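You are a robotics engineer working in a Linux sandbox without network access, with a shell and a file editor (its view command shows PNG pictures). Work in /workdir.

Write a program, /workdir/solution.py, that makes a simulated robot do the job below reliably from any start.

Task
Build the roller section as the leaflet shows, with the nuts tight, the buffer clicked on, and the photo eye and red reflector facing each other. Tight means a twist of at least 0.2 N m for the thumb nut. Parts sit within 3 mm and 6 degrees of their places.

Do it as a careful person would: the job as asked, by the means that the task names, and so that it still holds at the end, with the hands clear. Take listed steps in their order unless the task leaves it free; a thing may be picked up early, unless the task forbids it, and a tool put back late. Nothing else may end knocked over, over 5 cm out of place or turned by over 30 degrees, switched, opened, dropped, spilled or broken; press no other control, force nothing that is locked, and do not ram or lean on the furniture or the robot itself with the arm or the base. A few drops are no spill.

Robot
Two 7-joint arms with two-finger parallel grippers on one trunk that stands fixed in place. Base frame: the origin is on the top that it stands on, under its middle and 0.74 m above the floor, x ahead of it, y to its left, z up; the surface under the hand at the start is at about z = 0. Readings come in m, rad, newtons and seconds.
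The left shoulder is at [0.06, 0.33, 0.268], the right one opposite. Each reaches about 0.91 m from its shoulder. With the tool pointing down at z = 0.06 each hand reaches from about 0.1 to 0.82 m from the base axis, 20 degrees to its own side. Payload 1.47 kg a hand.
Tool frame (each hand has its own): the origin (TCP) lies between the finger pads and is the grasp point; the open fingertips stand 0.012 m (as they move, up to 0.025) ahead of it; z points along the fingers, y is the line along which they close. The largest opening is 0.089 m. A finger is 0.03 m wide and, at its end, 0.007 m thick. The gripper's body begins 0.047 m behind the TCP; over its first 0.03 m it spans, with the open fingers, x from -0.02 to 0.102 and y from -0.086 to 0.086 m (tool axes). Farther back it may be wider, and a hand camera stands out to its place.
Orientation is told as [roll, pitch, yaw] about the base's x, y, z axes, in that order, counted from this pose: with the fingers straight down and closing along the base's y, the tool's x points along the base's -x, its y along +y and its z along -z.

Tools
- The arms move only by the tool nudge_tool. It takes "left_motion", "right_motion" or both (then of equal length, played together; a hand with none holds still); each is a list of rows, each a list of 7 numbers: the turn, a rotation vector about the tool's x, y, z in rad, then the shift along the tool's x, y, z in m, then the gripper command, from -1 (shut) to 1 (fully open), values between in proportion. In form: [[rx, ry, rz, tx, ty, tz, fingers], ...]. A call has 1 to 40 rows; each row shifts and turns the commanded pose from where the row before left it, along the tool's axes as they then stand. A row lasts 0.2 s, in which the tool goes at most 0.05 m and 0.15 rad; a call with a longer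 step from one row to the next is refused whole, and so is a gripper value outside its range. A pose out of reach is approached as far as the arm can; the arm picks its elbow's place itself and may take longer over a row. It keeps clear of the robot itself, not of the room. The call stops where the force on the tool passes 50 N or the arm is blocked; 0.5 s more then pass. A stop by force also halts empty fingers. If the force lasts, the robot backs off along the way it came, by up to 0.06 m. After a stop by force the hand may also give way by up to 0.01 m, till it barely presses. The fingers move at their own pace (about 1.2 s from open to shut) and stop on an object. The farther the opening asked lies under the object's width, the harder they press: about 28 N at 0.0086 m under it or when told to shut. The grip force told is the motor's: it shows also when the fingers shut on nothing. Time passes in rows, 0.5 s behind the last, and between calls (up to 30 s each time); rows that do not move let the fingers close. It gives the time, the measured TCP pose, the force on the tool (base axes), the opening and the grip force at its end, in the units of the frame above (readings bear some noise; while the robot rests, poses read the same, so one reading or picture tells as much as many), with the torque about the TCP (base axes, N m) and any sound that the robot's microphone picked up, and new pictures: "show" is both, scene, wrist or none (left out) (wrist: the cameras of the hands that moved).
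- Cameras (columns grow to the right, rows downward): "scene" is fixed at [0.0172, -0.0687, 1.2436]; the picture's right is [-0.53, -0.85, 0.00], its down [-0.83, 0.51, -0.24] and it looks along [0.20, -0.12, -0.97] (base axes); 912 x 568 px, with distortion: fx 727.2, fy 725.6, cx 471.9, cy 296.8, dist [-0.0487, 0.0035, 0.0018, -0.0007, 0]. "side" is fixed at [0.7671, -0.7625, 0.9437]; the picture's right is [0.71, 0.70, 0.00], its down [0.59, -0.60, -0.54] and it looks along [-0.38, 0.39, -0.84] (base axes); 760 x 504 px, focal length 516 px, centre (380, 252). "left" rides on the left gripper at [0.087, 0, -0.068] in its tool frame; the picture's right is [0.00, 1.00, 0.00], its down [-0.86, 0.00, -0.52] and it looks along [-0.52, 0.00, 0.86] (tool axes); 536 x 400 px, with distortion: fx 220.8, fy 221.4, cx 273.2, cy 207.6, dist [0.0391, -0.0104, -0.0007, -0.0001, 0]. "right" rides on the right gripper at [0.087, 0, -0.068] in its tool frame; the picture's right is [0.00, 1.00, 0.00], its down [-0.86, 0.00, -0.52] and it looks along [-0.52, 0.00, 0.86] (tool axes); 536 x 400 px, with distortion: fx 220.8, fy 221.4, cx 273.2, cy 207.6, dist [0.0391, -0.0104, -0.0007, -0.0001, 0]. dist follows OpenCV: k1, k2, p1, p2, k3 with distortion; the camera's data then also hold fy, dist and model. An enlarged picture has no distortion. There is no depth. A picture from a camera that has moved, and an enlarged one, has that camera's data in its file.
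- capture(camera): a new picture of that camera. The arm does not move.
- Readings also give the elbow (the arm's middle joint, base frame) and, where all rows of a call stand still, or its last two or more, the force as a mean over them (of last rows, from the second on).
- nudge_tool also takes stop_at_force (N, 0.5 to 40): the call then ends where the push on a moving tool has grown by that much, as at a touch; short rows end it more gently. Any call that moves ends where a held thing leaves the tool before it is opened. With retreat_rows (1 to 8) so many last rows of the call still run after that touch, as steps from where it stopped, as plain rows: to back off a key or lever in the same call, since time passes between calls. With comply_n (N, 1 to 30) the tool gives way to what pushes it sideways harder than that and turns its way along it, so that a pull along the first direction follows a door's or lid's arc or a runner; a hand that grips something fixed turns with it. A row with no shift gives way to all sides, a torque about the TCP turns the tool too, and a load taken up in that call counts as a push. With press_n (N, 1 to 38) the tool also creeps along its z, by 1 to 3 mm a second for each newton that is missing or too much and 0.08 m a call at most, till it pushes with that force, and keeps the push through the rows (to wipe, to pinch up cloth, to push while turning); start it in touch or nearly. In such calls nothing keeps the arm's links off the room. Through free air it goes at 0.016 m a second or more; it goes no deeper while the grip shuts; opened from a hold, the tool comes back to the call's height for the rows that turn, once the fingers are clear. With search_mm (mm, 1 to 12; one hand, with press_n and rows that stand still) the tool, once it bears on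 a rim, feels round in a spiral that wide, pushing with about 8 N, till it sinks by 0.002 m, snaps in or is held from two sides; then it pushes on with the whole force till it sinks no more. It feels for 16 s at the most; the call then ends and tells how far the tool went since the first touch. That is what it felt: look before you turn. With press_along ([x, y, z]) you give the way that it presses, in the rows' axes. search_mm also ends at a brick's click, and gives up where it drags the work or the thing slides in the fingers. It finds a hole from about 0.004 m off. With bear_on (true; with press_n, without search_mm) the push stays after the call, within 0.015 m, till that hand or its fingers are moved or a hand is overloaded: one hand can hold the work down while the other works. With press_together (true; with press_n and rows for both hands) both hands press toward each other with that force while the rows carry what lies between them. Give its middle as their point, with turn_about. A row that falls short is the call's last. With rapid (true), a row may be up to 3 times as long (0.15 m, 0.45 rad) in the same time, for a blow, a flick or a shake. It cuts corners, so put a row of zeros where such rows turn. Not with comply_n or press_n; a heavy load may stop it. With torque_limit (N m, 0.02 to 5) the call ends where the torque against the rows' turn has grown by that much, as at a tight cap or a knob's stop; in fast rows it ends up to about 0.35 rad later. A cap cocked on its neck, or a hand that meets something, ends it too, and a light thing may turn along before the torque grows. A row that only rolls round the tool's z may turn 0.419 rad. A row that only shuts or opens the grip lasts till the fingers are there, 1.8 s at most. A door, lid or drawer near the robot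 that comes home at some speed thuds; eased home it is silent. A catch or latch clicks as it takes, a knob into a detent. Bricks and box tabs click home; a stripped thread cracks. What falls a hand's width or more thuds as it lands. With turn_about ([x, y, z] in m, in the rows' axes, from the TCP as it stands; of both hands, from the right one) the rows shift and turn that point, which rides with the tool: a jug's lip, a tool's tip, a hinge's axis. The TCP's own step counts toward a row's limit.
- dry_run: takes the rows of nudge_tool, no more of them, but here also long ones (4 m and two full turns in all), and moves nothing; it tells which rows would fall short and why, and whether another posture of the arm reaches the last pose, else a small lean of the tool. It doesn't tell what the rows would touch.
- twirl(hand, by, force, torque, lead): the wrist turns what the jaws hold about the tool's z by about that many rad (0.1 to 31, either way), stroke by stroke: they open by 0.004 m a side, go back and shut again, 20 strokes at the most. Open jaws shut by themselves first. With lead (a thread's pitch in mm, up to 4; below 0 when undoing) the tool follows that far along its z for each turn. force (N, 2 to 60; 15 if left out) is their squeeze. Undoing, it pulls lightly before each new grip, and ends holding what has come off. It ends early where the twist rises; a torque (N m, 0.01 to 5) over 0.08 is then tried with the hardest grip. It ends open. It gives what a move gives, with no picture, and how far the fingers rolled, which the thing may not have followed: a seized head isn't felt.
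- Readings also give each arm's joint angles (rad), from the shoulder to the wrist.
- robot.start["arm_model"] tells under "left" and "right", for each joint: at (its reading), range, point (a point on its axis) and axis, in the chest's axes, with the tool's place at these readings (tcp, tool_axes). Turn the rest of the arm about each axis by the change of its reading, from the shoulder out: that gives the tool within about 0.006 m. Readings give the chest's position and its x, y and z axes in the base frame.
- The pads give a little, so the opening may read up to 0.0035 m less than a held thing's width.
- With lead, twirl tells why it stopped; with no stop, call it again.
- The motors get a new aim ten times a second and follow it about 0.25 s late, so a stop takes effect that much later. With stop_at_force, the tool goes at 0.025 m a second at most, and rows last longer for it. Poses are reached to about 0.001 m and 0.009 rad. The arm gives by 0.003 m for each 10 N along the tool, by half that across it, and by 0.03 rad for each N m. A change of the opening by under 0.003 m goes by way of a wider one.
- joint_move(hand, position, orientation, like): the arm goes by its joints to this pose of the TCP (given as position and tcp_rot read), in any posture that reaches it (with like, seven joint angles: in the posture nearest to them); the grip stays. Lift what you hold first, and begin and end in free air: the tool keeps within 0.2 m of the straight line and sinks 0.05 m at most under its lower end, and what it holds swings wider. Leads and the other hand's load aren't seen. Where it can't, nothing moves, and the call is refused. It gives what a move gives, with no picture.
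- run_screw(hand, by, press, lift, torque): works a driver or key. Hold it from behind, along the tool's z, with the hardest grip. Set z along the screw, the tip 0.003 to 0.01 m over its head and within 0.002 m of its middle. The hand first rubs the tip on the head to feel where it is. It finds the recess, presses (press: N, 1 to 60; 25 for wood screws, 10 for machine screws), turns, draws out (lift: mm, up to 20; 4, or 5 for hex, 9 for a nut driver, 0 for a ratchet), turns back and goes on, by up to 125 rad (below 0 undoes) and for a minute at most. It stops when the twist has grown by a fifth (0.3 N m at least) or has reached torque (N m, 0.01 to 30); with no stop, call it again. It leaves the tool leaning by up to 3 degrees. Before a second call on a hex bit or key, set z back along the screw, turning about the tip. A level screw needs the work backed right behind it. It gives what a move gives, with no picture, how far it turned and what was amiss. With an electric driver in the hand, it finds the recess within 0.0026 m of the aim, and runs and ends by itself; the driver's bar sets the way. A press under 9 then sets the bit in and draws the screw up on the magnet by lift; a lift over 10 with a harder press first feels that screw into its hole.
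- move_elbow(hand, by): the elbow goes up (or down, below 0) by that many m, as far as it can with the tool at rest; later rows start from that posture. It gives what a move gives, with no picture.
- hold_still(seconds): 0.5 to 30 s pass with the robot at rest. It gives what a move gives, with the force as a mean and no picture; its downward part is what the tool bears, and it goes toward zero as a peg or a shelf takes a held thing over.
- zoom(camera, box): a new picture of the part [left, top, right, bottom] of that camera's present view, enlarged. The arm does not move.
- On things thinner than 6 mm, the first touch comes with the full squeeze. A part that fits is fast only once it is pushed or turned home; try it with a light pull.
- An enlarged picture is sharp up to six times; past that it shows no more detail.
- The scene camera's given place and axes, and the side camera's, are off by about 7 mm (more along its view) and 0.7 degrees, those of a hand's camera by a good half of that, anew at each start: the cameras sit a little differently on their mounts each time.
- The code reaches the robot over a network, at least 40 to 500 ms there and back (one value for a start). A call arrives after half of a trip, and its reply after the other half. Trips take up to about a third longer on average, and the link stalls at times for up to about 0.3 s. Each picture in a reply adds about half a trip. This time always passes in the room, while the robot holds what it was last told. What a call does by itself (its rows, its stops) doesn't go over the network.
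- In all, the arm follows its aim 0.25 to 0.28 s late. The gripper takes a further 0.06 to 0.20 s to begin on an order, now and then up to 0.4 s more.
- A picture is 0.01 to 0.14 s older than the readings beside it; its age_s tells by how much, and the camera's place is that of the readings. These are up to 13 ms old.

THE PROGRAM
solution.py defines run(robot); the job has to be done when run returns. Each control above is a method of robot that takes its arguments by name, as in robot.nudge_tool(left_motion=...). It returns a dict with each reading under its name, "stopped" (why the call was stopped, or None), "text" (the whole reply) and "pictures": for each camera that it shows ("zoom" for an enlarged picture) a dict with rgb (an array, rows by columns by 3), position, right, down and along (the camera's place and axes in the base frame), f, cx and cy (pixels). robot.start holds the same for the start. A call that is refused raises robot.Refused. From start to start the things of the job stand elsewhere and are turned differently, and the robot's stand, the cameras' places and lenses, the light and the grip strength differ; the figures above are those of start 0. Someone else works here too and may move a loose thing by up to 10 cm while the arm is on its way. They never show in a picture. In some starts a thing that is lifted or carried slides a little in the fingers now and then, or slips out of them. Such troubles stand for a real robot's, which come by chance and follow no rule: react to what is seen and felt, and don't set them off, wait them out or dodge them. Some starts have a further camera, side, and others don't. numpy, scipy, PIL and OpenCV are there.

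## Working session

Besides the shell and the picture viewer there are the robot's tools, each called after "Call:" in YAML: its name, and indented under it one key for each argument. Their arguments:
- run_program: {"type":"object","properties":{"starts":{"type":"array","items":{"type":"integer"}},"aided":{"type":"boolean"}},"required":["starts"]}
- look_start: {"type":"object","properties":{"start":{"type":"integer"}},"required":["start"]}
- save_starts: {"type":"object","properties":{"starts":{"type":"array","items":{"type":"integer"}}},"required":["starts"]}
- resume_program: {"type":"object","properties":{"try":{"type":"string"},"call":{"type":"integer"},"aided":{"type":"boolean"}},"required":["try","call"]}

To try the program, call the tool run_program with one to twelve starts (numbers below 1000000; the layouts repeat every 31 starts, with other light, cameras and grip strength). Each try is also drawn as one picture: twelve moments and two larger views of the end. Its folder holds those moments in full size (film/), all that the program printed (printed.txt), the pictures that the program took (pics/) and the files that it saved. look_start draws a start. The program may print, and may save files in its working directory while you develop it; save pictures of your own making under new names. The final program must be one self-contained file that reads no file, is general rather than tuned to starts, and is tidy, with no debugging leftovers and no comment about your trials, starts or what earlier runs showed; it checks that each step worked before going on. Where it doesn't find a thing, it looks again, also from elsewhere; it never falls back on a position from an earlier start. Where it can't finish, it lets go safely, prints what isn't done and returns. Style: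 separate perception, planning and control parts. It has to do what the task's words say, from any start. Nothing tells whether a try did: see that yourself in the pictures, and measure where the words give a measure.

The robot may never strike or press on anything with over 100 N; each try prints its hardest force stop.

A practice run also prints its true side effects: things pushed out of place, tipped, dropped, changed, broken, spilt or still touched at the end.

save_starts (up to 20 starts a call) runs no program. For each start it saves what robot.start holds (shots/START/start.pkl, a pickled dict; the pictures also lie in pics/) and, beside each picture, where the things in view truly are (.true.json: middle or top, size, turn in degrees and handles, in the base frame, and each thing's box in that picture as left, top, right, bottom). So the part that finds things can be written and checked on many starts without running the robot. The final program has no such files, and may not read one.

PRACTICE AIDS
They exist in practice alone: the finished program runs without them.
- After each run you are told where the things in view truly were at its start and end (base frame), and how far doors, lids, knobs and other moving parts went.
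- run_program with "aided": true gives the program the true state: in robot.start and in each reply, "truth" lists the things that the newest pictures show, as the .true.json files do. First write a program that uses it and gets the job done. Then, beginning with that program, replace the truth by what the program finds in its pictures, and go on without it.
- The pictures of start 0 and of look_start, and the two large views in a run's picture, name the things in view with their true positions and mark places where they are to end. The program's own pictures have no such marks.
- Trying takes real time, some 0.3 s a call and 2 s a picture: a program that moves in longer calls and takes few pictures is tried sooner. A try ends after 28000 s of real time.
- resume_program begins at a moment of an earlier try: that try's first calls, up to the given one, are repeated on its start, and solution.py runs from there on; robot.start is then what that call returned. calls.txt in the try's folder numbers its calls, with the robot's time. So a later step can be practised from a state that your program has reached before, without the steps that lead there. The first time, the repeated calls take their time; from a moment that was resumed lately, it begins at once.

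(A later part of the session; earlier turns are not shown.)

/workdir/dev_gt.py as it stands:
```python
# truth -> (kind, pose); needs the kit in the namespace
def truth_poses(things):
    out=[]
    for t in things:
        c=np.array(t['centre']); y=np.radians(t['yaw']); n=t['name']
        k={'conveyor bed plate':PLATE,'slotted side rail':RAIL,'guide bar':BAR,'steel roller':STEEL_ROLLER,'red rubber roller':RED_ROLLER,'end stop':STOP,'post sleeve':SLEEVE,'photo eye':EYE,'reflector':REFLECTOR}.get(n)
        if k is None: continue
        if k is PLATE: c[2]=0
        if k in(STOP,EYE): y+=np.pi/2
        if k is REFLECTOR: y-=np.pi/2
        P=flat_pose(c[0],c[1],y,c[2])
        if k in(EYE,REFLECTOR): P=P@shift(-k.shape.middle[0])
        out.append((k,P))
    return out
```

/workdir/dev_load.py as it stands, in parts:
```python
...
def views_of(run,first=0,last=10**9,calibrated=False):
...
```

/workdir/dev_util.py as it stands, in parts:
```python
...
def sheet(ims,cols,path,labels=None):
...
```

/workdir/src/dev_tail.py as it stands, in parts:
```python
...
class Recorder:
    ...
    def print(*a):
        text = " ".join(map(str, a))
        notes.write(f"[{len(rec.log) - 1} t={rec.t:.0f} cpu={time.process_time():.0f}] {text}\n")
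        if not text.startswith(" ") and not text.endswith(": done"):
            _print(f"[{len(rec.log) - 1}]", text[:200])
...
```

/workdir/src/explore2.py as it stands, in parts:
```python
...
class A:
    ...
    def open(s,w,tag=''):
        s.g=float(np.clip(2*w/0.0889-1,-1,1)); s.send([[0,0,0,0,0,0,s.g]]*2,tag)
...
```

```bash
cd /workdir && cat src/50_arm.py src/60_build.py src/dev_tail.py
```

```text
# ======================================================================================================================
# Control: one arm
# ======================================================================================================================

SHUT = -1.0
MOST_ROWS = 40


class Trouble(Exception):
    """Something did not go as planned; the step may be tried again."""


class Link:
    """The robot, its latest readings, and the sounds that it has heard."""

    def __init__(self, robot):
        self.robot, self.reading, self.sounds = robot, robot.start, ""

    def call(self, name, **arguments):
        """Calls a control that gives readings, and returns why it stopped, if it did."""
        self.reading = getattr(self.robot, name)(**arguments)
        self.sounds += str(self.reading.get("heard") or "")
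        return self.reading["stopped"]


class Arm:
    def __init__(self, link, hand):
        self.link, self.hand, self.camera = link, hand, Camera()
        self.lens = link.robot.start["pictures"][hand]
        self.aim, self.grip = self.pose, self._grip_for(self.opening)

    def _read(self, name):
        return self.link.reading[f"{self.hand}_{name}"]

    @property
    def pose(self):
        return pose_of(self._read("position"), Rotation.from_euler("xyz", self._read("tcp_rot")).as_matrix()) @ FINGERS_DOWN

    @property
    def opening(self):
        return self._read("opening")

    @property
    def polar(self):
        """The polar pose, with the roll counted the way the last joint has really turned."""
        polar = to_polar(self.hand, self.pose)
        joint = OUTWARD[self.hand] * self._read("joint angles")[6]
        polar[3] = joint + wrapped(polar[3] - joint)
        return polar

    @property
    def wound_up(self):
        """Whether the first and the third joint have drifted against each other, which uses up their range."""
        angles = self._read("joint angles")
        return abs(angles[0] - angles[2]) > 1.3

    @staticmethod
    def _grip_for(opening):
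        return float(np.clip(2 * opening / WIDEST - 1, SHUT, 1.0))

    def _rows(self, poses, longest=ROW_SHIFT, widest=ROW_TURN):
        """Rows through the poses. They start from the measured pose, which takes out the error of the last move."""
        here = between(self.aim, self.pose, 0.5)
        here[:3, 3] = self.pose[:3, 3]
        rows = []
        for pose in poses:
            distance, angle = gap(here, pose)
            count, start = max(1, int(np.ceil(max(distance / longest, angle / widest) - 0.05))), here
            for k in range(count):
                there = between(start, pose, (k + 1) / count)
                change = inverse(here) @ there
                rows.append([*map(float, rotation_vector(change)), *map(float, change[:3, 3]), self.grip])
                here = there
        return rows

    def _still(self, count):
        return [[0.0] * 6 + [self.grip]] * count

    def _play(self, rows, **options):
        for first in range(0, len(rows), MOST_ROWS):
            stopped = self.link.call("nudge_tool", **{f"{self.hand}_motion": rows[first:first + MOST_ROWS]}, **options)
            if stopped:
                self.aim = self.pose
                return stopped
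        return None

    def reaches(self, poses):
        """Asks the robot whether the tool can go through these poses from where it is."""
        rows = self._rows(poses, np.inf, np.inf)
        return f"{self.hand} hand would fall short" not in self.link.robot.dry_run(**{f"{self.hand}_motion": rows})

    def move(self, *poses):
        """Goes through the poses in free air."""
        for way in (poses, poses[-1:]):
            stopped = self._play(self._rows(way) + self._still(2))
            distance, angle = gap(self.pose, poses[-1])
            arrived = not stopped and distance < 0.008 and angle < 0.06
            self.aim = poses[-1] if arrived else self.pose
            if arrived:
                return
            if stopped or distance > 0.05:
                break
        raise Trouble(f"the {self.hand} arm did not get where it should ({stopped or 'it fell short'})")

    def settle(self, goal, tolerance=0.7 * MM):
        """Corrects the pose until this one is met."""
        for _ in range(4):
            distance, angle = gap(self.pose, goal)
            if np.linalg.norm((self.pose - goal)[:2, 3]) < tolerance and distance < 3 * MM and angle < 0.007:
                break
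            self.move(goal)

    def approach(self, goal, force):
        """Goes slowly to this pose, or till it meets this force. Tells how far from the pose it ended."""
        if not self._play(self._rows([goal], 0.01) + self._still(1), stop_at_force=force):
            self.aim = goal
        return gap(self.pose, goal)[0]

    def lower(self, height, force):
        """Goes straight down to this height, or till it meets this force. Tells how far above the height it ended."""
        self.approach(pose_of((*self.pose[:2, 3], height), between(self.aim, self.pose, 0.5)[:3, :3]), force)
        return self.pose[2, 3] - height

    def unwind(self):
        """Takes the posture that leaves the joints the most range. The hand has to be high over the table."""
        half = -OUTWARD[self.hand] * float(self.polar[1]) / 2
        try:
            self.link.call("joint_move", hand=self.hand, position=list(self._read("position")),
                           orientation=list(self._read("tcp_rot")), like=[half, 0.1, half, 1.55, 0.0, 1.5, 0.0])
        except self.link.robot.Refused:
            return
        self.aim = self.pose

    def press(self, force, rows=2, **options):
        """Pushes straight down with this force."""
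        stopped = self._play(self._still(rows), press_n=force, press_along=(-self.pose[2, :3]).tolist(), **options)
        self.aim = self.pose
        return stopped

    def set_opening(self, opening, wait=True):
        """Without wait, the fingers go there during the next move."""
        self.grip = self._grip_for(opening)
        if wait:
            self._play(self._still(2))

    def twirl(self, torque, lead):
        """Turns what is between the fingers on. Tells how far, and whether it has come to this torque."""
        stopped = self.link.call("twirl", hand=self.hand, by=31, force=15, torque=torque, lead=lead)
        self.aim, self.grip = self.pose, self._grip_for(self.opening)
        return self.link.reading.get("fingers rolled", 0.0), "rose to the torque" in (stopped or "")

    def look(self, thing=None, share=0.56):
        """An enlarged view of this thing, or else of the table under the hand, that takes this share of the picture."""
        size = np.array(self.lens["rgb"].shape[1::-1])
        middle, half = np.array([size[0] / 2, 0.0]), share * size / 2
        if thing:
            local = moved(inverse(self.pose @ self.camera.mount) @ thing.pose, thing.kind.shape.corners)
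            pixels = local[:, :2] / np.maximum(local[:, 2:], 0.01) * self.lens["f"] + (self.lens["cx"], self.lens["cy"])
            low, high = np.clip([pixels.min(axis=0) - 25, pixels.max(axis=0) + 25], 0, size)
            half = size / 2 * np.clip(((high - low) / size).max(), 0.3, 0.85)
            middle = np.array([(low[0] + high[0]) / 2, max((low[1] + high[1]) / 2, high[1] - half[1])])
        middle = np.clip(middle, half, size - half)
        reply = self.link.robot.zoom(camera=self.hand, box=[round(float(edge)) for edge in (*(middle - half), *(middle + half))])
        return View(reply["pictures"]["zoom"], self.camera, self.pose, self.opening)


# ======================================================================================================================
# Control: the job
# ======================================================================================================================

SURVEYS = (((0.5, 55), (0.5, 5), (0.5, -45), (0.27, -65), (0.27, 0), (0.27, 70)),
           ((0.56, 75), (0.56, 30), (0.56, -20), (0.4, -70), (0.36, -30), (0.36, 35), (0.3, 100)))
PARKED = 0.5, 85
ATTEMPTS = 14
NUT_TORQUE, NUT_PITCH, THREAD_LENGTH = 0.35, 1.0, 6 * MM


class Impossible(Exception):
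    """The job can't be finished."""


class Builder:
    """Works with one arm at a time. load is the transfer whose part is in the fingers, and inside the access by which
    the hand has gone down among things."""

    def __init__(self, robot):
        self.link = Link(robot)
        self.arms = {hand: Arm(self.link, hand) for hand in HANDS}
        self.arm, self.scene, self.load, self.inside = None, None, None, None
        self.done = []

    # Getting about

    def use(self, hand):
        """Makes this the working hand, with the other one out of its way."""
        if self.arm is not self.arms[hand]:
            self.arm = self.arms[other(hand)]
            self.swing(*PARKED)
            self.arm = self.arms[hand]
        if self.arm.wound_up:
            self.swing(PARKED[0], np.clip(OUTWARD[hand] * np.degrees(self.arm.polar[1]), -20, PARKED[1]))
            self.arm.unwind()

    def swing(self, reach, bearing, roll=0.0):
        """Goes high over the table to this reach and this bearing (degrees outward) from the shoulder."""
        self.travel(from_polar(self.arm.hand, [reach, OUTWARD[self.arm.hand] * np.radians(bearing), SURVEY_HEIGHT, roll, 0, 0]))

    def way(self, start, end, opening, grasp=None, absent=None):
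        room = Room(self.scene.without(absent) if self.scene else [])
        return route(room, self.arm.hand, start, to_polar(self.arm.hand, end), opening, grasp)

    def travel(self, end, opening=None):
        arm = self.arm
        poses = self.way(arm.polar, end, max(arm.opening, opening or 0.0), self.load and self.load.grasp)
        if poses is None:
            raise Trouble(f"there is no clear way for the {arm.hand} arm")
        if opening:
            arm.set_opening(opening, wait=False)
        arm.move(*poses)

    def enter(self, access, tool, distance):
        """Goes down from the hover to this distance before a pose."""
        self.inside = access
        self.arm.move(access.before(tool, distance))

    def withdraw(self):
        """Goes back up to the hover, the way it came."""
        access, here = self.inside, pose_of(self.arm.pose[:3, 3], self.arm.aim[:3, :3])
        rise = min(NEAR, max(0.0, access.hover[2, 3] - here[2, 3]))
        freed = shift(z=min(rise, 0.01 * bool(self.load))) @ here
        self.arm.move(freed, access.before(freed, rise), pose_of(access.hover[:3, 3], here[:3, :3]))
        self.inside = None

    # Looking

    def view_of(self, position, height=SURVEY_HEIGHT, roll=0.0):
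        """A view from as nearly above this position as the working arm gets."""
        polar = to_polar(self.arm.hand, shift(*position[:2], height) @ FINGERS_DOWN)
        polar[0], polar[3] = np.clip(polar[0], 0.27, 0.58 if height > 0.3 else 0.62), roll
        self.travel(from_polar(self.arm.hand, polar))
        return self.arm.look()

    def survey(self, stations):
        """Views of the whole table from both hands."""
        views = []
        for hand in HANDS if self.arm is not self.arms["right"] else HANDS[::-1]:
            self.use(hand)
            for reach, bearing in stations:
                self.swing(reach, bearing)
                views.append(self.arm.look())
        return views

    def plate_views(self, plate):
        """Views of the plate from opposite sides with each hand."""
        views = []
        for hand in (self.arm.hand, other(self.arm.hand)):
            self.use(hand)
            for roll in (1.5, 0.0, -1.5):
                views.append(self.view_of(plate.pose[:3, 3], 0.29 if roll else 0.2, roll))
        return views

    def get_bearings(self):
        views = self.survey(SURVEYS[0])
        for arm in self.arms.values():
            balance(arm.camera, [view for view in views if view.camera is arm.camera])
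        plate = find_plate(views)
        if plate is None:
            views += self.survey(SURVEYS[1])
            plate = find_plate(views)
        if plate is None:
            raise Impossible("the bed plate was not found")
        calibrate([plate], views, loose=True)
        self.scene = Scene(plate, views)
        views += self.plate_views(plate)
        calibrate([plate], views, loose=True)
        self.scene.take_stock(views)
        calibrate([plate] + [thing for thing in self.scene.loose if thing.score > 0.6 and thing.kind in (RAIL, BAR, STOP)], views)
        if any(self.scene.lacking(kind) for kind in PARTS):
            self.scene.add_parts(self.survey(SURVEYS[1]), PARTS, fallen=True)

    def look_round(self):
        """Checks the loose things under the hand, and looks for any that have gone. Tells whether none has."""
        view = self.arm.look()
        gone = self.scene.refresh(view)
        for thing in gone:
            print(f"a {thing.kind.name} is no longer where it was")
            self.seek(thing.kind, thing.pose[:3, 3], [view])
        return not gone

    def seek(self, kind, position, views=()):
        """Looks for a lacking part round a position, from one side after another. Tells whether it was found."""
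        views, lacking = list(views), self.scene.lacking(kind)
        for roll in (0.0, 1.6, -1.6):
            views.append(self.view_of(position, roll=roll))
            self.scene.add_parts(views, [kind], self.scene.table.around(position, 0.2 + kind.shape.radius), fallen=True)
            if self.scene.lacking(kind) < max(lacking, 1):
                return True
        return False

    def require(self, kind):
        """Makes sure that a loose part of this kind is known, if need be by new surveys."""
        for stations in (*SURVEYS, None):
            if any(thing.kind is kind for thing in self.scene.loose):
                return
            if stations:
                self.scene.add_parts(self.survey(stations), PARTS, fallen=True)
        raise Impossible(f"no {kind.name} was found")

    def watch_plate(self):
        """Brings the plate's pose up to date from the hover, or from higher up if that fails."""
        scene, before, hover = self.scene, self.scene.plate.pose, self.arm.aim
        if not scene.refresh_plate([self.arm.look(share=0.7)], self.held()):
            for roll in (0.0, 1.5, -1.5):
                if scene.refresh_plate([self.view_of(before[:3, 3], roll=roll)], self.held(), far=True):
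                    break
            else:
                raise Trouble("the bed plate was not recognised")
            self.travel(hover)
        if gap(before, scene.plate.pose)[0] > 0.015 or gap(before, scene.plate.pose)[1] > 0.08:
            raise Trouble("the bed plate has moved")

    def held(self):
        return [Thing(self.load.grasp.kind, self.arm.pose @ inverse(self.load.grasp.hold))] if self.load else []

    def holding(self):
        return self.arm.opening > self.load.grasp.width - 6 * MM

    def check_load(self):
        """Makes sure that the part is still held, and notes if it has slid or turned between the pads."""
        arm, grasp, (guess,) = self.arm, self.load.grasp, self.held()
        if not self.holding():
            raise Trouble(f"the {grasp.kind.name} has left the fingers")
        found = find_in_hand(grasp.kind, guess.pose, arm.look(guess))
        change = inverse(arm.pose) @ found.pose @ grasp.hold
        slide = (moved(change, inverse(grasp.hold)[:3, 3]) - inverse(grasp.hold)[:3, 3]) * (1, 0, 1)
        pitch = rotation_vector(change)[1]
        print("  in hand", grasp.kind.name, round(found.score, 2), np.round(slide / MM, 1), round(np.degrees(pitch), 1))
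        turned = abs(pitch) > (0.07 if grasp.kind in ROLLERS else 3 * MM / grasp.kind.shape.radius)
        if found.score > 0.3 and (turned or np.linalg.norm(slide) > 2.5 * MM):
            part = inverse(grasp.hold)
            grasp.hold = inverse(pose_of(part[:3, 3] + slide, (turn(y=pitch * turned) @ part)[:3, :3]))

    # Handling parts

    def choose(self, step):
        """The best transfer that the robot confirms to be in reach."""
        for transfer in itertools.islice(Planner(self.scene, step, self.arm.hand).transfers(), 40):
            self.use(transfer.pick.hand)
            pick, put = transfer.pick, transfer.put
            going = self.way(self.arm.polar, pick.hover, pick.opening)
            carrying = self.way(to_polar(pick.hand, pick.hover), put.hover, transfer.grasp.width, transfer.grasp, transfer.thing)
            if going and carrying and self.arm.reaches([*thinned(going), pick.tool, pick.hover, *thinned(carrying), put.tool]):
                return transfer
        raise Trouble(f"no way was found to bring the {step.kind.name} to its place")

    def close_in(self, transfer):
        """Brings the open hand near the part, looking on the way. Tells False if things have been moved."""
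        thing, pick, planned = transfer.thing, transfer.pick, transfer.thing.pose
        for last in (False, True):
            self.travel(pick.hover, pick.opening)
            if not self.look_round():
                return False
            distance, angle = gap(planned, thing.pose)
            if distance > 4 * MM or (angle > 0.1 and thing.kind is not NUT):
                return False
            if thing.kind is NUT:
                thing.pose = pose_of(thing.pose[:3, 3], planned[:3, :3])
            self.enter(pick, thing.pose @ transfer.grasp.hold, NEAR)
            if last or self.scene.confirm(thing, self.arm.look(thing)):
                return True
            self.withdraw()

    def pick(self, transfer):
        arm, thing, grasp, pick = self.arm, transfer.thing, transfer.grasp, transfer.pick
        tool = thing.pose @ grasp.hold
        short = arm.approach(pick.before(tool, NEARER), 6)
        if short < 5 * MM:
            arm.settle(pick.before(tool, NEARER), np.clip((pick.opening - grasp.width) / 6, 0.6 * MM, 1.2 * MM))
            short = arm.approach(tool, 6)
        if thing.kind in ROLLERS and 3 * MM < short < 0.022:
            short = arm.approach(tool, 16)
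        if short > 4 * MM:
            raise Trouble(f"the fingers met something above the {thing.kind.name}")
        arm.set_opening(0.0)
        if not -5 * MM < arm.opening - grasp.width < 2.5 * MM:
            arm.set_opening(max(pick.opening, arm.opening + 6 * MM))
            raise Trouble(f"the fingers did not close on the {thing.kind.name}")
        error = inverse(tool) @ arm.pose
        grasp.hold = grasp.hold @ shift(error[0, 3], 0.0, error[2, 3]) @ turn(y=rotation_vector(error)[1])
        self.scene.loose.remove(thing)
        self.load = transfer
        self.withdraw()

    def let_go(self):
        self.arm.set_opening(self.inside.opening)
        self.load = None
        self.withdraw()

    def set_down(self, transfer):
        """Lays the held part on the table."""
        arm, kind = self.arm, transfer.grasp.kind
        self.travel(transfer.put.hover)
        self.check_load()
        tool = transfer.target @ transfer.grasp.hold
        self.enter(transfer.put, tool, NEAR)
        if arm.approach(transfer.put.before(tool, -3 * MM), 4) > 0.015:
            raise Trouble(f"the {kind.name} met something on its way down")
        self.scene.loose.append(Thing(kind, standing(kind, transfer.target)))
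        self.let_go()
        self.look_round()

    def build_in(self, step, transfer):
        """Brings the held part into its place and lets go of it."""
        place = inverse(self.scene.plate.pose) @ transfer.target
        self.travel(transfer.put.hover)
        for _ in range(3):
            self.check_load()
            self.watch_plate()
            goal = self.scene.plate.pose @ place @ transfer.grasp.hold
            self.enter(transfer.put, goal, step.entry + 6 * MM)
            self.arm.settle(transfer.put.before(goal, step.entry + 6 * MM))
            if self.seat(step.kind, goal[2, 3]):
                self.scene.built.append(step)
                self.let_go()
                return
            self.withdraw()
        raise Trouble(f"the {step.kind.name} does not go into its place")

    def seat(self, kind, height):
        """Lowers the held part, feeling for the way in where it catches. Tells whether the tool got down to this height;
        a nut only goes as far as the start of the thread."""
        arm = self.arm
        wanted = height + (THREAD_LENGTH + 1.2 * MM if kind is NUT else 2 * MM)
        self.link.sounds = ""
        for _ in range(3):
            arm.lower(height - 2 * MM, 8)
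            if kind is BUFFER and "snap" not in self.link.sounds and self.holding():
                arm.press(28, rows=8)
            if arm.pose[2, 3] > wanted and self.holding():
                arm.press(8, search_mm=3 if kind is NUT else 4)
            if not self.holding():
                raise Trouble(f"the {kind.name} has left the fingers")
            if arm.pose[2, 3] < wanted + 2.5 * MM * (kind is NUT) and (kind is not BUFFER or "snap" in self.link.sounds):
                return True
        return False

    def tighten(self, step, transfer):
        """Runs a nut down its stud till it is tight."""
        arm = self.arm
        self.travel(transfer.put.hover, transfer.put.opening)
        self.watch_plate()
        stud = self.scene.plate.pose @ step.place
        goal = pose_of(stud[:3, 3] + (tip_reach(transfer.grasp.width) - NUT.depth + THREAD_LENGTH) * UP, transfer.put.tool[:3, :3])
        self.enter(transfer.put, goal, 0.016)
        arm.settle(transfer.put.before(goal, 0.016))
        if arm.approach(goal, 6) > 3 * MM:
            raise Trouble("the fingers met something above the thumb nut")
        turned = 0.0
        while turned < 2 * np.pi * (THREAD_LENGTH / MM + 2) / NUT_PITCH:
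            angle, tight = arm.twirl(NUT_TORQUE, NUT_PITCH)
            turned += max(angle, np.pi)
            print("  twirl", angle, tight, self.link.reading["stopped"], round((arm.pose[2, 3] - goal[2, 3]) / MM, 1))
            if tight:
                self.withdraw()
                return
        raise Trouble("the thumb nut did not get tight")

    def verify(self, step):
        """Looks whether a part that felt seated is at its place. One that turns up elsewhere counts as loose again."""
        scene = self.scene
        place = scene.plate.pose @ step.place
        views = [self.arm.look(Thing(step.kind, place))]
        for roll in (1.2, -1.2, None):
            found = scene.find_built(step, views[-1:])
            print("  verify", round(found.score, 2), np.round((inverse(scene.plate.pose) @ (found.pose - place))[:3, 3] / MM, 1), round(np.degrees(wrapped(yaw_of(found.pose) - yaw_of(place))), 1))
            if found.score > 0.4 and np.linalg.norm((found.pose - place)[:2, 3]) < 6 * MM:
                return
            if roll:
                views.append(self.view_of(place[:3, 3], 0.24, roll))
        scene.built.remove(step)
        if self.seek(step.kind, place[:3, 3], views):
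            raise Trouble(f"the {step.kind.name} is not in its place")
        scene.built.append(step)

    def recover(self, step):
        """Gets the hand up and empty after trouble."""
        if self.inside:
            if not self.load:
                self.arm.set_opening(max(self.inside.opening, self.arm.opening))
            self.withdraw()
        if self.load and not self.holding():
            kind, self.load = self.load.grasp.kind, None
            self.seek(kind, self.arm.pose[:3, 3])
        if self.load:
            load = self.load
            for transfer in itertools.islice(Planner(self.scene, step, self.arm.hand).set_downs(load.thing, load.grasp, load.pick), 10):
                if self.way(self.arm.polar, transfer.put.hover, self.arm.opening, load.grasp):
                    return self.set_down(transfer)
            raise Impossible(f"there is no room to lay the {load.grasp.kind.name} down")

    def carry_out(self, step):
        transfer = None
        for _ in range(ATTEMPTS):
            try:
                self.recover(step)
                if step not in self.scene.built:
                    self.require(step.kind)
                    transfer = self.choose(step)
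                    if not self.close_in(transfer):
                        continue
                    self.pick(transfer)
                    if not transfer.final:
                        self.set_down(transfer)
                        continue
                    self.build_in(step, transfer)
                self.verify(step)
                if step.kind is NUT:
                    self.tighten(step, transfer)
                return
            except Trouble as trouble:
                print(f"{step.name}: {trouble}")
        raise Impossible(f"{step.name} could not be built in")

    def build(self):
        self.get_bearings()
        for step in STEPS:
            self.carry_out(step)
            self.done.append(step)
            print(f"{step.name}: done")

    def finish(self):
        """Lays down whatever is still held and takes the hand clear."""
        try:
            if self.inside or self.load:
                self.recover(STEPS[len(self.done)])
            self.swing(*PARKED)
        except (Impossible, Trouble) as reason:
            print("The hand could not be put away:", reason)


def thinned(poses):
    return poses[::-max(3, len(poses) // 12 + 1)][::-1]


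def run(robot):
    builder = Builder(robot)
    try:
        builder.build()
    except (Impossible, Trouble, robot.Refused) as reason:
        print(f"Giving up: {reason}. Not done:", ", ".join(step.name for step in STEPS[len(builder.done):]))
    builder.finish()


# ---- development recorder
import pickle, time, traceback
DEV = dict(MODE)


class Recorder:
    def __init__(self, robot):
        self._robot, self.start, self.Refused = robot, robot.start, robot.Refused
        self.log = [("start", {}, self._slim(robot.start))]
        self.t = 0.0

    @staticmethod
    def _slim(reply):
        return {k: ({c: {a: b for a, b in p.items() if a != "rgb"} for c, p in v.items()} if k == "pictures" else v) for k, v in reply.items()}

    def __getattr__(self, name):
        def call(**kw):
            reply = getattr(self._robot, name)(**kw)
            self.log.append((name, kw, self._slim(reply)))
            self.t = reply.get("t", self.t)
            if len(self.log) % 25 == 0:
                self.save()
            return reply
        return call

    def save(self):
        pickle.dump(self.log, open("log.pkl", "wb"))


_run, _print = run, print


def run(robot):
    global print, STEPS
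    rec = Recorder(robot)
    notes = open("notes.txt", "w", buffering=1)

    def print(*a):
        text = " ".join(map(str, a))
        notes.write(f"[{len(rec.log) - 1} t={rec.t:.0f} cpu={time.process_time():.0f}] {text}\n")
        if not text.startswith(" ") and not text.endswith(": done"):
            _print(f"[{len(rec.log) - 1}]", text[:200])
    if "steps" in DEV:
        STEPS = [STEPS[i] for i in DEV["steps"]]
    if DEV.get("quick"):
        Builder.tighten = lambda self, step, transfer: None
    init = Builder.__init__

    def keep(self, r):
        init(self, r); rec.builder = self
    Builder.__init__ = keep
    bearings = Builder.get_bearings

    def noted(self):
        bearings(self)
        pickle.dump(([(t.kind.name, t.pose, t.score) for t in self.scene.things], self.scene.table.low, self.scene.table.high,
                     {h: (a.camera.mount, a.camera.skew, a.camera.table_colour) for h, a in self.arms.items()}), open("scene.pkl", "wb"))
        print("stock lacking:", [k.name for k in (*PARTS, RACK) if self.scene.lacking(k) > 0], "weak:", [(t.kind.name, round(t.score, 2)) for t in self.scene.things if t.score < 0.5])
    Builder.get_bearings = noted
    try:
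        _run(rec)
    except Exception:
        _print(traceback.format_exc()[-900:])
    print("end; done", len(rec.builder.done), "t", round(rec.t), "cpu", round(time.process_time()))
    rec.save()
```

```bash
cd /workdir && cat dev_load.py dev_edit.py dev_plan.py mk py tr dev_truth.py; ls; ls runs | tail -30; df -h . | tail -1
```

```text
import glob,pickle,time,sys
for f in sorted(glob.glob('/workdir/src/[0-9]*.py')): exec(compile(open(f).read(),f,'exec'))
exec(open('/workdir/dev_gt.py').read())
from dev_util import sheet
import dev_truth
np.set_printoptions(precision=2,suppress=True,linewidth=200)
def tool_of(r,h): return pose_of(r[h+'_position'],Rotation.from_euler('xyz',r[h+'_tcp_rot']).as_matrix())@FINGERS_DOWN
def load_views(run):
    cams={h:Camera() for h in HANDS}; V=[]
    for h,r,p,t in pickle.load(open(f'/workdir/runs/{run}/log.pkl','rb')):
        V.append(View(p,cams[h],tool_of(r,h),r[h+'_opening'])); V[-1].hand=h; V[-1].tag=t
    return cams,V
def drawn(v,things,k=1):
    im=cv2.resize(v.rgb,None,fx=k,fy=k,interpolation=cv2.INTER_CUBIC)
    for t in things:
        o=Outline(v,t.kind.shape,t.pose,[b for b in things if b is not t],most=600)
        if len(o.points):
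            for p in o.project(t.pose)[0]: cv2.circle(im,tuple(np.round((p+0.5)*k-0.5).astype(int)),1 if k>1 else 0,(255,0,255),-1)
    return im

def symmetries(k): return [f@s for f in ([np.eye(4),FLIP] if k.flips else [np.eye(4)]) for s in spins(k.spin)]
def err(t,G):
    c=[(gap(t.pose@s,g)[0]+0.01*gap(t.pose@s,g)[1],gap(t.pose@s,g)) for k,g in G if k is t.kind for s in symmetries(t.kind)]
    return '' if not c else '%.1f/%.0f'%(min(c)[1][0]*1000,np.degrees(min(c)[1][1]))
from PIL import Image
import os,json
def load_log(run):
    run=glob.glob(f'/workdir/runs/{run}')[0]
    log=pickle.load(open(run+'/log.pkl','rb')); pics=sorted(glob.glob(run+'/pics/*_zoom.png'),key=lambda f:int(os.path.basename(f).split('_')[0])); k=0
    for e in log:
        if e[0]=='zoom': e[2]['pictures']['zoom']['file']=pics[k]; k+=1
    return log
def picture(e):
    p=dict(e[2]['pictures']['zoom']); p['rgb']=np.array(Image.open(p['file']).convert('RGB')); return p
def views_of(run,first=0,last=10**9,calibrated=False):
    log=load_log(run); cams={h:Camera() for h in HANDS}; V=[]
    if calibrated:
        for h,c in load_scene(run)[1].items(): cams[h]=c
    for i,e in enumerate(log):
        if 'left_position' in e[2]: r=e[2]
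        if e[0]=='zoom' and first<=i<=last:
            h=e[1]['camera']; v=View(picture(e),cams[h],tool_of(r,h),r[h+'_opening']); v.hand=h; v.n=i; v.truth=e[2].get('truth'); V.append(v)
    return cams,V
KINDS={k.name:k for k in (*PARTS,RACK,PLATE,LEAFLET)}
def load_scene(run):
    T,lo,hi,C=pickle.load(open(glob.glob(f'/workdir/runs/{run}')[0]+'/scene.pkl','rb'))
    T=[Thing(KINDS[n],p,s) for n,p,s in T]
    sc=Scene.__new__(Scene); sc.plate=T[0]; sc.built=[]; sc.table=Map(lo,hi); sc.leaflet=next((t for t in T if t.kind is LEAFLET),None)
    sc.loose=[t for t in T if t.kind not in(PLATE,LEAFLET)]
    return sc,{h:Camera(*c) for h,c in C.items()}
class Diverged(BaseException): pass
class Replay:
    """Plays a log back to the program."""
    class Refused(Exception): pass
    def __init__(s,run,until=10**9):
        s.log=load_log(run); s.i=0; s.until=until; s.start=dict(s.log[0][2])
        for p in s.start['pictures'].values(): p['rgb']=np.zeros((400,536,3),np.uint8)
    def __getattr__(s,name):
        def call(**kw):
            s.i+=1
            if s.i>=min(len(s.log),s.until) or s.log[s.i][0]!=name: raise Diverged(s.i,name)
            e=s.log[s.i]
            return dict(e[2],pictures={'zoom':picture(e)}) if name=='zoom' else e[2]
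        return call
def sub(path,a,b,n=1):
    s=open(path).read(); assert a in s,(path,a); open(path,'w').write(s.replace(a,b) if n==0 else s.replace(a,b,n))
def cut(path,start,end,new):
    s=open(path).read(); a=s.index(start); b=len(s) if end is None else s.index(end,a); open(path,'w').write(s[:a]+new+s[b:])
exec(open('dev_load.py').read())
def simulate(run,verbose=False):
    sc,_=load_scene(run); hand='right'; out=[]; t0=time.time()
    polar={h:np.array([0.5,OUTWARD[h]*np.radians(85),SURVEY_HEIGHT,0,0,0]) for h in HANDS}
    for step in STEPS:
        s=''
        if not any(t.kind is step.kind for t in sc.loose): out.append(f'{step.name.split()[1][:4]}:MISSING'); sc.built.append(step); continue
        for _ in range(5):
            t1=time.time(); ok=False
            for k,tr in enumerate(itertools.islice(Planner(sc,step,hand).transfers(),40)):
                h=tr.pick.hand
                going=route(Room(sc.things),h,polar[h],to_polar(h,tr.pick.hover),tr.pick.opening)
                carrying=going and route(Room(sc.without(tr.thing)),h,to_polar(h,tr.pick.hover),to_polar(h,tr.put.hover),tr.grasp.width,tr.grasp)
                if carrying: ok=True; break
            if not ok: s+='NONE'; sc.built.append(step); break
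            hand=h; polar[h]=to_polar(h,tr.put.hover); sc.loose.remove(tr.thing)
            lean=np.degrees(np.arccos(min(1,-tr.pick.tool[2,2])))
            s+=f'{h[0]}{tr.cost:.1f}'+(f'#{k}' if k else '')+(f'/{lean:.0f}deg' if lean>1 else '')
            if verbose: print(step.name,h,'cost %.1f+%.1f+%.1f'%(tr.grasp.cost,tr.pick.cost,tr.put.cost),'at',tr.thing.pose[:2,3],'open',round(tr.pick.opening*1e3),round(tr.put.opening*1e3),'to',tr.target[:2,3],tr.final,'rows',len(going),len(carrying),'%.1fs'%(time.time()-t1))
            if tr.final: sc.built.append(step); break
            s+='>'; sc.loose.append(Thing(tr.thing.kind,standing(tr.thing.kind,tr.target)))
        out.append(f'{step.kind.name.split()[-1][:3]}:{s}')
    print(run,' '.join(out),'%.0fs'%(time.time()-t0))
if __name__=='__main__':
    for run in sys.argv[1:]: simulate(run,len(sys.argv)==2)
#!/bin/sh
# ./mk            final build;  ./mk "dict(...)"  development build
cd /workdir; cat src/[0-9]*.py > solution.py
if [ -n "$1" ]; then sed "s/dict(MODE)/$1/" src/dev_tail.py >> solution.py; fi
python3 -c "import ast;ast.parse(open('solution.py').read())" && wc -l solution.py
#!/bin/sh
cd /workdir; OPENBLAS_NUM_THREADS=1 PYTHONPATH=/workdir:$PYTHONPATH exec python3 "$@"
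#!/bin/sh
cd /workdir; python3 dev_trace.py "$@"
import json,sys,glob
def things(n):
    out={}
    for f in glob.glob(f'shots/{n}/pics/*.true.json'):
        d=json.load(open(f))
        for t in d['things']:
            out[(t['name'],tuple(t['centre']))]=t
    return list(out.values())
if __name__=='__main__':
    for n in sys.argv[1:]:
        print('start',n)
        for t in sorted(things(n),key=lambda t:t['name']):
            print('  ',t['name'],t['centre'],t['size'],t['yaw'],t['tilt'],{k:v for k,v in t.items() if k not in('name','centre','size','yaw','tilt','box','foot_top_z')})
backup
dev_edit.py
dev_fit0.py
dev_gt.py
dev_load.py
dev_plan.py
dev_plate.py
dev_trace.py
dev_truth.py
dev_util.py
mk
pics
py
runs
shots
solution.py
src
start0
tr
004_start5
005_start5
006_start5
007_start5
008_start5
009_start5
010_start5
011_start5
012_start5
013_start0
013_start1
013_start12
013_start2
013_start3
013_start4
013_start6
013_start7
014_start5
014_start8
014_start9
015_start1
015_start2
015_start5
015_start9
016_start10
016_start11
016_start2
016_start5
016_start7
016_start9
/dev/vda        252G  2.4G   79G   3% /
```

```bash
cd /workdir && for s in 10 11; do echo == $s; grep -v "  near\|  plate" runs/016_start$s/notes.txt | cut -c1-170 | tail -32; done; cat runs/016_start10/calls.txt | head -30
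```

```text
== 10
[611 t=1634 cpu=375]   twirl 0.0 False the jaws are shut, and hold nothing 0.0
[612 t=1636 cpu=375]   twirl 0.0 False the jaws are shut, and hold nothing 0.0
[613 t=1638 cpu=375]   twirl 0.0 False the jaws are shut, and hold nothing 0.0
[614 t=1640 cpu=375]   twirl 0.0 False the jaws are shut, and hold nothing 0.0
[615 t=1643 cpu=375]   twirl 0.0 False the jaws are shut, and hold nothing 0.0
[616 t=1645 cpu=375]   twirl 0.0 False the jaws are shut, and hold nothing 0.0
[617 t=1647 cpu=375]   twirl 0.0 False the jaws are shut, and hold nothing 0.0
[618 t=1649 cpu=375]   twirl 0.0 False the jaws are shut, and hold nothing 0.0
[619 t=1652 cpu=375]   twirl 0.0 False the jaws are shut, and hold nothing 0.0
[619 t=1652 cpu=375] thumb nut 1: the thumb nut did not get tight
[622 t=1655 cpu=375]   verify 0.23 [ 0.   1.  -0.3] 1.5
[624 t=1659 cpu=375]   verify 0.21 [-0.9  0.3  6.3] 0.9
[626 t=1665 cpu=376]   verify 0.12 [-0.1  1.2  5.6] 0.2
[638 t=1709 cpu=395]   twirl 0.0 False the jaws are shut, and hold nothing 0.1
[639 t=1711 cpu=395]   twirl 0.0 False the jaws are shut, and hold nothing 0.1
[640 t=1714 cpu=395]   twirl 0.0 False the jaws are shut, and hold nothing 0.1
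[641 t=1716 cpu=395]   twirl 0.0 False the jaws are shut, and hold nothing 0.1
[642 t=1718 cpu=395]   twirl 0.0 False the jaws are shut, and hold nothing 0.1
[643 t=1720 cpu=395]   twirl 0.0 False the jaws are shut, and hold nothing 0.1
[644 t=1722 cpu=395]   twirl 0.0 False the jaws are shut, and hold nothing 0.1
[645 t=1725 cpu=395]   twirl 0.0 False the jaws are shut, and hold nothing 0.1
[646 t=1727 cpu=395]   twirl 0.0 False the jaws are shut, and hold nothing 0.1
[647 t=1729 cpu=396]   twirl 0.0 False the jaws are shut, and hold nothing 0.1
[648 t=1731 cpu=396]   twirl 0.0 False the jaws are shut, and hold nothing 0.1
[649 t=1734 cpu=396]   twirl 0.0 False the jaws are shut, and hold nothing 0.1
[650 t=1736 cpu=396]   twirl 0.0 False the jaws are shut, and hold nothing 0.1
[651 t=1738 cpu=396]   twirl 0.0 False the jaws are shut, and hold nothing 0.1
[652 t=1740 cpu=396]   twirl 0.0 False the jaws are shut, and hold nothing 0.1
[653 t=1742 cpu=396]   twirl 0.0 False the jaws are shut, and hold nothing 0.1
[653 t=1742 cpu=396] thumb nut 1: the thumb nut did not get tight
[653 t=1742 cpu=396] Giving up: thumb nut 1 could not be built in. Not done: thumb nut 1, end stop, buffer, post sleeve 1, post sleeve 2, photo eye, reflector
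[656 t=1753 cpu=396] end; done 5 t 1753 cpu 396
== 11
[576 t=1735 cpu=374]   twirl 0.0 False the grip shut on nothing 0.0
[577 t=1766 cpu=374]   twirl 3.822 False it turns too hard, or the strokes slip, at about 0.09 N m -3.5
[578 t=1813 cpu=374]   twirl 5.568 False it turns too hard, or the strokes slip, at about 0.09 N m -3.4
[579 t=1859 cpu=374]   twirl 5.568 False it turns too hard, or the strokes slip, at about 0.09 N m -3.1
[580 t=1930 cpu=375]   twirl 8.709 False it turns too hard, or the strokes slip, at about 0.11 N m -3.0
[581 t=2008 cpu=375]   twirl 12.811 False None -3.1
[582 t=2061 cpu=375]   twirl 7.103 False the force on the tool passed its limit at 50 N (the readings are from after the stop); the commanded pose is now the measured one
[583 t=2063 cpu=375]   twirl 0.0 False the jaws are shut, and hold nothing 0.3
[584 t=2065 cpu=375]   twirl 0.0 False the jaws are shut, and hold nothing 0.3
[584 t=2065 cpu=375] thumb nut 1: the thumb nut did not get tight
[587 t=2068 cpu=375]   verify 0.24 [-0.2 -0.2  0.9] 1.0
[589 t=2070 cpu=375]   verify 0.2 [-1.1 -0.8  5.9] 0.4
[591 t=2075 cpu=376]   verify 0.14 [ 3.1  0.3 -0.8] -0.6
[604 t=2120 cpu=395]   twirl 0.0 False the jaws are shut, and hold nothing 0.5
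[605 t=2122 cpu=395]   twirl 0.0 False the jaws are shut, and hold nothing 0.5
[606 t=2124 cpu=395]   twirl 0.0 False the jaws are shut, and hold nothing 0.5
[607 t=2126 cpu=395]   twirl 0.0 False the jaws are shut, and hold nothing 0.5
[608 t=2128 cpu=395]   twirl 0.0 False the jaws are shut, and hold nothing 0.5
[609 t=2130 cpu=395]   twirl 0.0 False the jaws are shut, and hold nothing 0.5
[610 t=2132 cpu=395]   twirl 0.0 False the jaws are shut, and hold nothing 0.5
[611 t=2134 cpu=395]   twirl 0.0 False the jaws are shut, and hold nothing 0.5
[612 t=2137 cpu=395]   twirl 0.0 False the jaws are shut, and hold nothing 0.5
[613 t=2139 cpu=395]   twirl 0.0 False the jaws are shut, and hold nothing 0.5
[614 t=2141 cpu=395]   twirl 0.0 False the jaws are shut, and hold nothing 0.5
[615 t=2143 cpu=395]   twirl 0.0 False the jaws are shut, and hold nothing 0.5
[616 t=2145 cpu=395]   twirl 0.0 False the jaws are shut, and hold nothing 0.5
[617 t=2147 cpu=395]   twirl 0.0 False the jaws are shut, and hold nothing 0.5
[618 t=2149 cpu=395]   twirl 0.0 False the jaws are shut, and hold nothing 0.5
[619 t=2151 cpu=395]   twirl 0.0 False the jaws are shut, and hold nothing 0.5
[619 t=2151 cpu=395] thumb nut 1: the thumb nut did not get tight
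[619 t=2151 cpu=395] Giving up: thumb nut 1 could not be built in. Not done: thumb nut 1, end stop, buffer, post sleeve 1, post sleeve 2, photo eye, reflector
[622 t=2160 cpu=395] end; done 5 t 2160 cpu 395
1 8.0 s nudge_tool
2 15.1 s nudge_tool
3 15.3 s zoom
4 18.6 s nudge_tool
5 18.8 s zoom
6 22.0 s nudge_tool
7 22.2 s zoom
8 25.0 s nudge_tool
9 25.2 s zoom
10 28.5 s nudge_tool
11 28.7 s zoom
12 31.9 s nudge_tool
13 32.1 s zoom
14 34.7 s nudge_tool
15 36.3 s nudge_tool
16 38.6 s joint_move
17 41.0 s nudge_tool
18 41.2 s zoom
19 44.4 s nudge_tool
20 44.6 s zoom
21 48.0 s nudge_tool
22 48.2 s zoom
23 51.1 s nudge_tool
24 51.4 s zoom
25 54.6 s nudge_tool
26 54.8 s zoom
27 58.0 s nudge_tool
28 58.2 s zoom
29 68.8 s nudge_tool
30 69.0 s zoom
```

```bash
cd /workdir && cat > /tmp/a.py <<'E'
exec(open('dev_load.py').read())
cams,V=views_of('016_start10',620,637,True)
print([(v.n,v.rgb.shape,round(v.focal)) for v in V])
ims=[v.rgb for v in V if v.n>626][:3]
cams,V=views_of('016_start2',0,10**9,True)
print([(v.n) for v in V][-12:])
ims+=[V[-1].rgb]
sheet(ims,2,'pics/a.png')
E
./py /tmp/a.py; grep -v "  near\|  plate" runs/016_start2/notes.txt | cut -c1-150 | head -30; cat dev_util.py
```

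```text
[(622, (396, 536, 3), 732), (624, (396, 536, 3), 401), (626, (396, 536, 3), 401), (628, (396, 536, 3), 401), (630, (396, 536, 3), 401), (632, (396, 536, 3), 401), (634, (396, 536, 3), 319)]
[46, 52, 53, 60, 63, 65, 71, 72, 81, 83, 85, 87]
[41 t=93 cpu=47] stock lacking: [] weak: []
[52 t=141 cpu=51]   in hand side rail 0.62 [ 0.   0.  -0.2] -0.1
[60 t=154 cpu=52]   verify 0.89 [-0.1 -0.2  0.9] 0.1
[60 t=154 cpu=52] side rail 1: done
[71 t=175 cpu=55]   in hand side rail 0.65 [-0.1  0.  -0.5] -0.1
[81 t=211 cpu=56]   verify 0.18 [ 0.2 -0.8  0.9] -0.2
[83 t=213 cpu=56]   verify 0.21 [ 0.5 -0.6 -0.9] -0.4
[85 t=219 cpu=57]   verify 0.15 [ 2.2 -1.3  0.8] 1.0
[87 t=222 cpu=71] side rail 2: the side rail is not in its place
[87 t=222 cpu=147] side rail 2: no way was found to bring the side rail to its place
[87 t=222 cpu=221] side rail 2: no way was found to bring the side rail to its place
[87 t=222 cpu=288] side rail 2: no way was found to bring the side rail to its place
[87 t=222 cpu=364] side rail 2: no way was found to bring the side rail to its place
[87 t=222 cpu=441] side rail 2: no way was found to bring the side rail to its place
[87 t=222 cpu=515] side rail 2: no way was found to bring the side rail to its place
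[87 t=222 cpu=597] side rail 2: no way was found to bring the side rail to its place
[87 t=222 cpu=683] side rail 2: no way was found to bring the side rail to its place
[87 t=222 cpu=764] side rail 2: no way was found to bring the side rail to its place
[87 t=222 cpu=836] side rail 2: no way was found to bring the side rail to its place
[87 t=222 cpu=912] side rail 2: no way was found to bring the side rail to its place
[87 t=222 cpu=987] side rail 2: no way was found to bring the side rail to its place
[87 t=222 cpu=1053] side rail 2: no way was found to bring the side rail to its place
[87 t=222 cpu=1053] Giving up: side rail 2 could not be built in. Not done: side rail 2, steel roller in slot 1, steel roller in slot 2, guide bar 1, 
[88 t=257 cpu=1053] end; done 1 t 257 cpu 1053
import json,pickle,numpy as np,cv2
from PIL import Image
def load(path):
    p=json.load(open(path.replace('.png','.json'))); p['rgb']=np.array(Image.open(path).convert('RGB')); return p
def project(p,P):
    P=np.asarray(P,float); d=P-np.array(p['position'])
    x=d@np.array(p['right']); y=d@np.array(p['down']); z=d@np.array(p['along'])
    z=np.maximum(z,1e-4)
    x=x/z;y=y/z
    if p.get('dist') is not None:
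        k1,k2,p1,p2,k3=p['dist']; r2=np.minimum(x*x+y*y,3.0); g=1+k1*r2+k2*r2*r2+k3*r2**3
        x,y=x*g+2*p1*x*y+p2*(r2+2*x*x),y*g+p1*(r2+2*y*y)+2*p2*x*y
    return np.stack([p['f']*x+p['cx'],p.get('fy',p['f'])*y+p['cy']],-1)
def warp(p,origin,eu,ev,w,h,res):
    u,v=np.meshgrid(np.arange(w),np.arange(h))
    P=np.asarray(origin)+u[...,None]*res*np.asarray(eu)+v[...,None]*res*np.asarray(ev)
    m=project(p,P).astype(np.float32)
    return cv2.remap(p['rgb'],m[...,0],m[...,1],cv2.INTER_CUBIC)
def top(p,x0,x1,y0,y1,z,res):
    return warp(p,[x1,y1,z],[0,-1,0],[-1,0,0],int((y1-y0)/res),int((x1-x0)/res),res)
def sheet(ims,cols,path,labels=None):
    H=max(i.shape[0] for i in ims);W=max(i.shape[1] for i in ims)
    rows=(len(ims)+cols-1)//cols
    o=np.zeros((rows*H,cols*W,3),np.uint8)
    for k,i in enumerate(ims):
        if i.ndim==2: i=np.dstack([i]*3)
        i=np.ascontiguousarray(i).astype(np.uint8)
        if labels: cv2.putText(i,str(labels[k]),(3,16),cv2.FONT_HERSHEY_SIMPLEX,0.55,(0,255,255),2)
        o[(k//cols)*H:(k//cols)*H+i.shape[0],(k%cols)*W:(k%cols)*W+i.shape[1]]=i
    Image.fromarray(o).save(path)
```

View /workdir/pics/a.png

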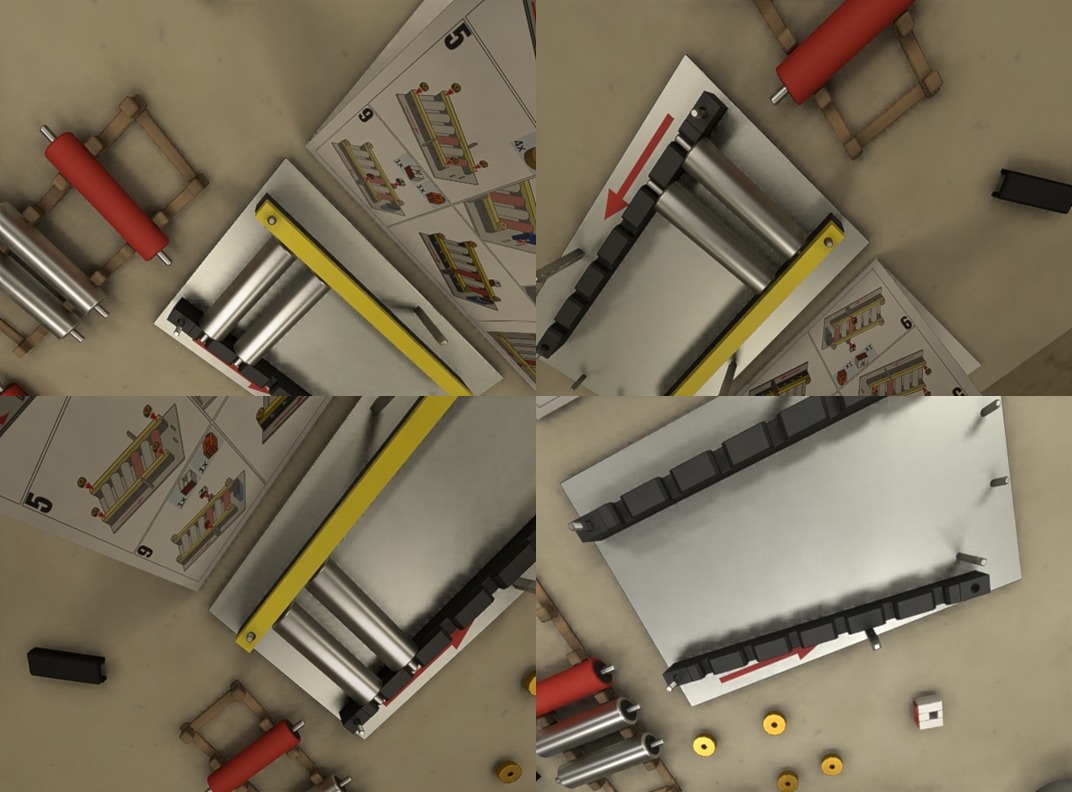

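```bash
cd /workdir && ls runs/016_start10 runs/016_start10/film; grep -n "nut" runs/016_start10/notes.txt | grep -v twirl | head; cat > /tmp/a.py <<'E'
exec(open('dev_load.py').read())
ims=[]
for run in ('016_start10','016_start11'):
    f=sorted(glob.glob(f'runs/{run}/film/*'))
    print(f[-3:])
    im=np.array(Image.open(f[-1]).convert('RGB')); print(im.shape); ims.append(im)
sheet(ims,1,'pics/a.png')
E
./py /tmp/a.py
```

```text
runs/016_start10:
calls.txt
film
film.png
log.pkl
notes.txt
pics
printed.txt
scene.pkl
solution.py

runs/016_start10/film:
00_0s.png
01_41s.png
02_94s.png
03_177s.png
04_257s.png
05_365s.png
06_604s.png
07_839s.png
08_1094s.png
09_1279s.png
10_1508s.png
11_1753s.png
29:[169 t=421 cpu=93]   near thumb nut 0.88 [np.float64(1.0)] [-1.2 -1.9]
30:[175 t=432 cpu=93]   in hand thumb nut 1.06 [-3.9 -0.   0. ] -0.5
52:[216 t=572 cpu=116] thumb nut 1: the thumb nut did not get tight
57:[234 t=634 cpu=139] thumb nut 1: the fingers met something above the thumb nut
78:[267 t=723 cpu=160] thumb nut 1: the thumb nut did not get tight
99:[300 t=811 cpu=179] thumb nut 1: the thumb nut did not get tight
120:[337 t=904 cpu=199] thumb nut 1: the thumb nut did not get tight
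141:[372 t=997 cpu=220] thumb nut 1: the thumb nut did not get tight
162:[408 t=1092 cpu=243] thumb nut 1: the thumb nut did not get tight
183:[442 t=1185 cpu=266] thumb nut 1: the thumb nut did not get tight
['runs/016_start10/film/09_1279s.png', 'runs/016_start10/film/10_1508s.png', 'runs/016_start10/film/11_1753s.png']
(400, 640, 3)
['runs/016_start11/film/09_1438s.png', 'runs/016_start11/film/10_1813s.png', 'runs/016_start11/film/11_2160s.png']
(400, 640, 3)
```

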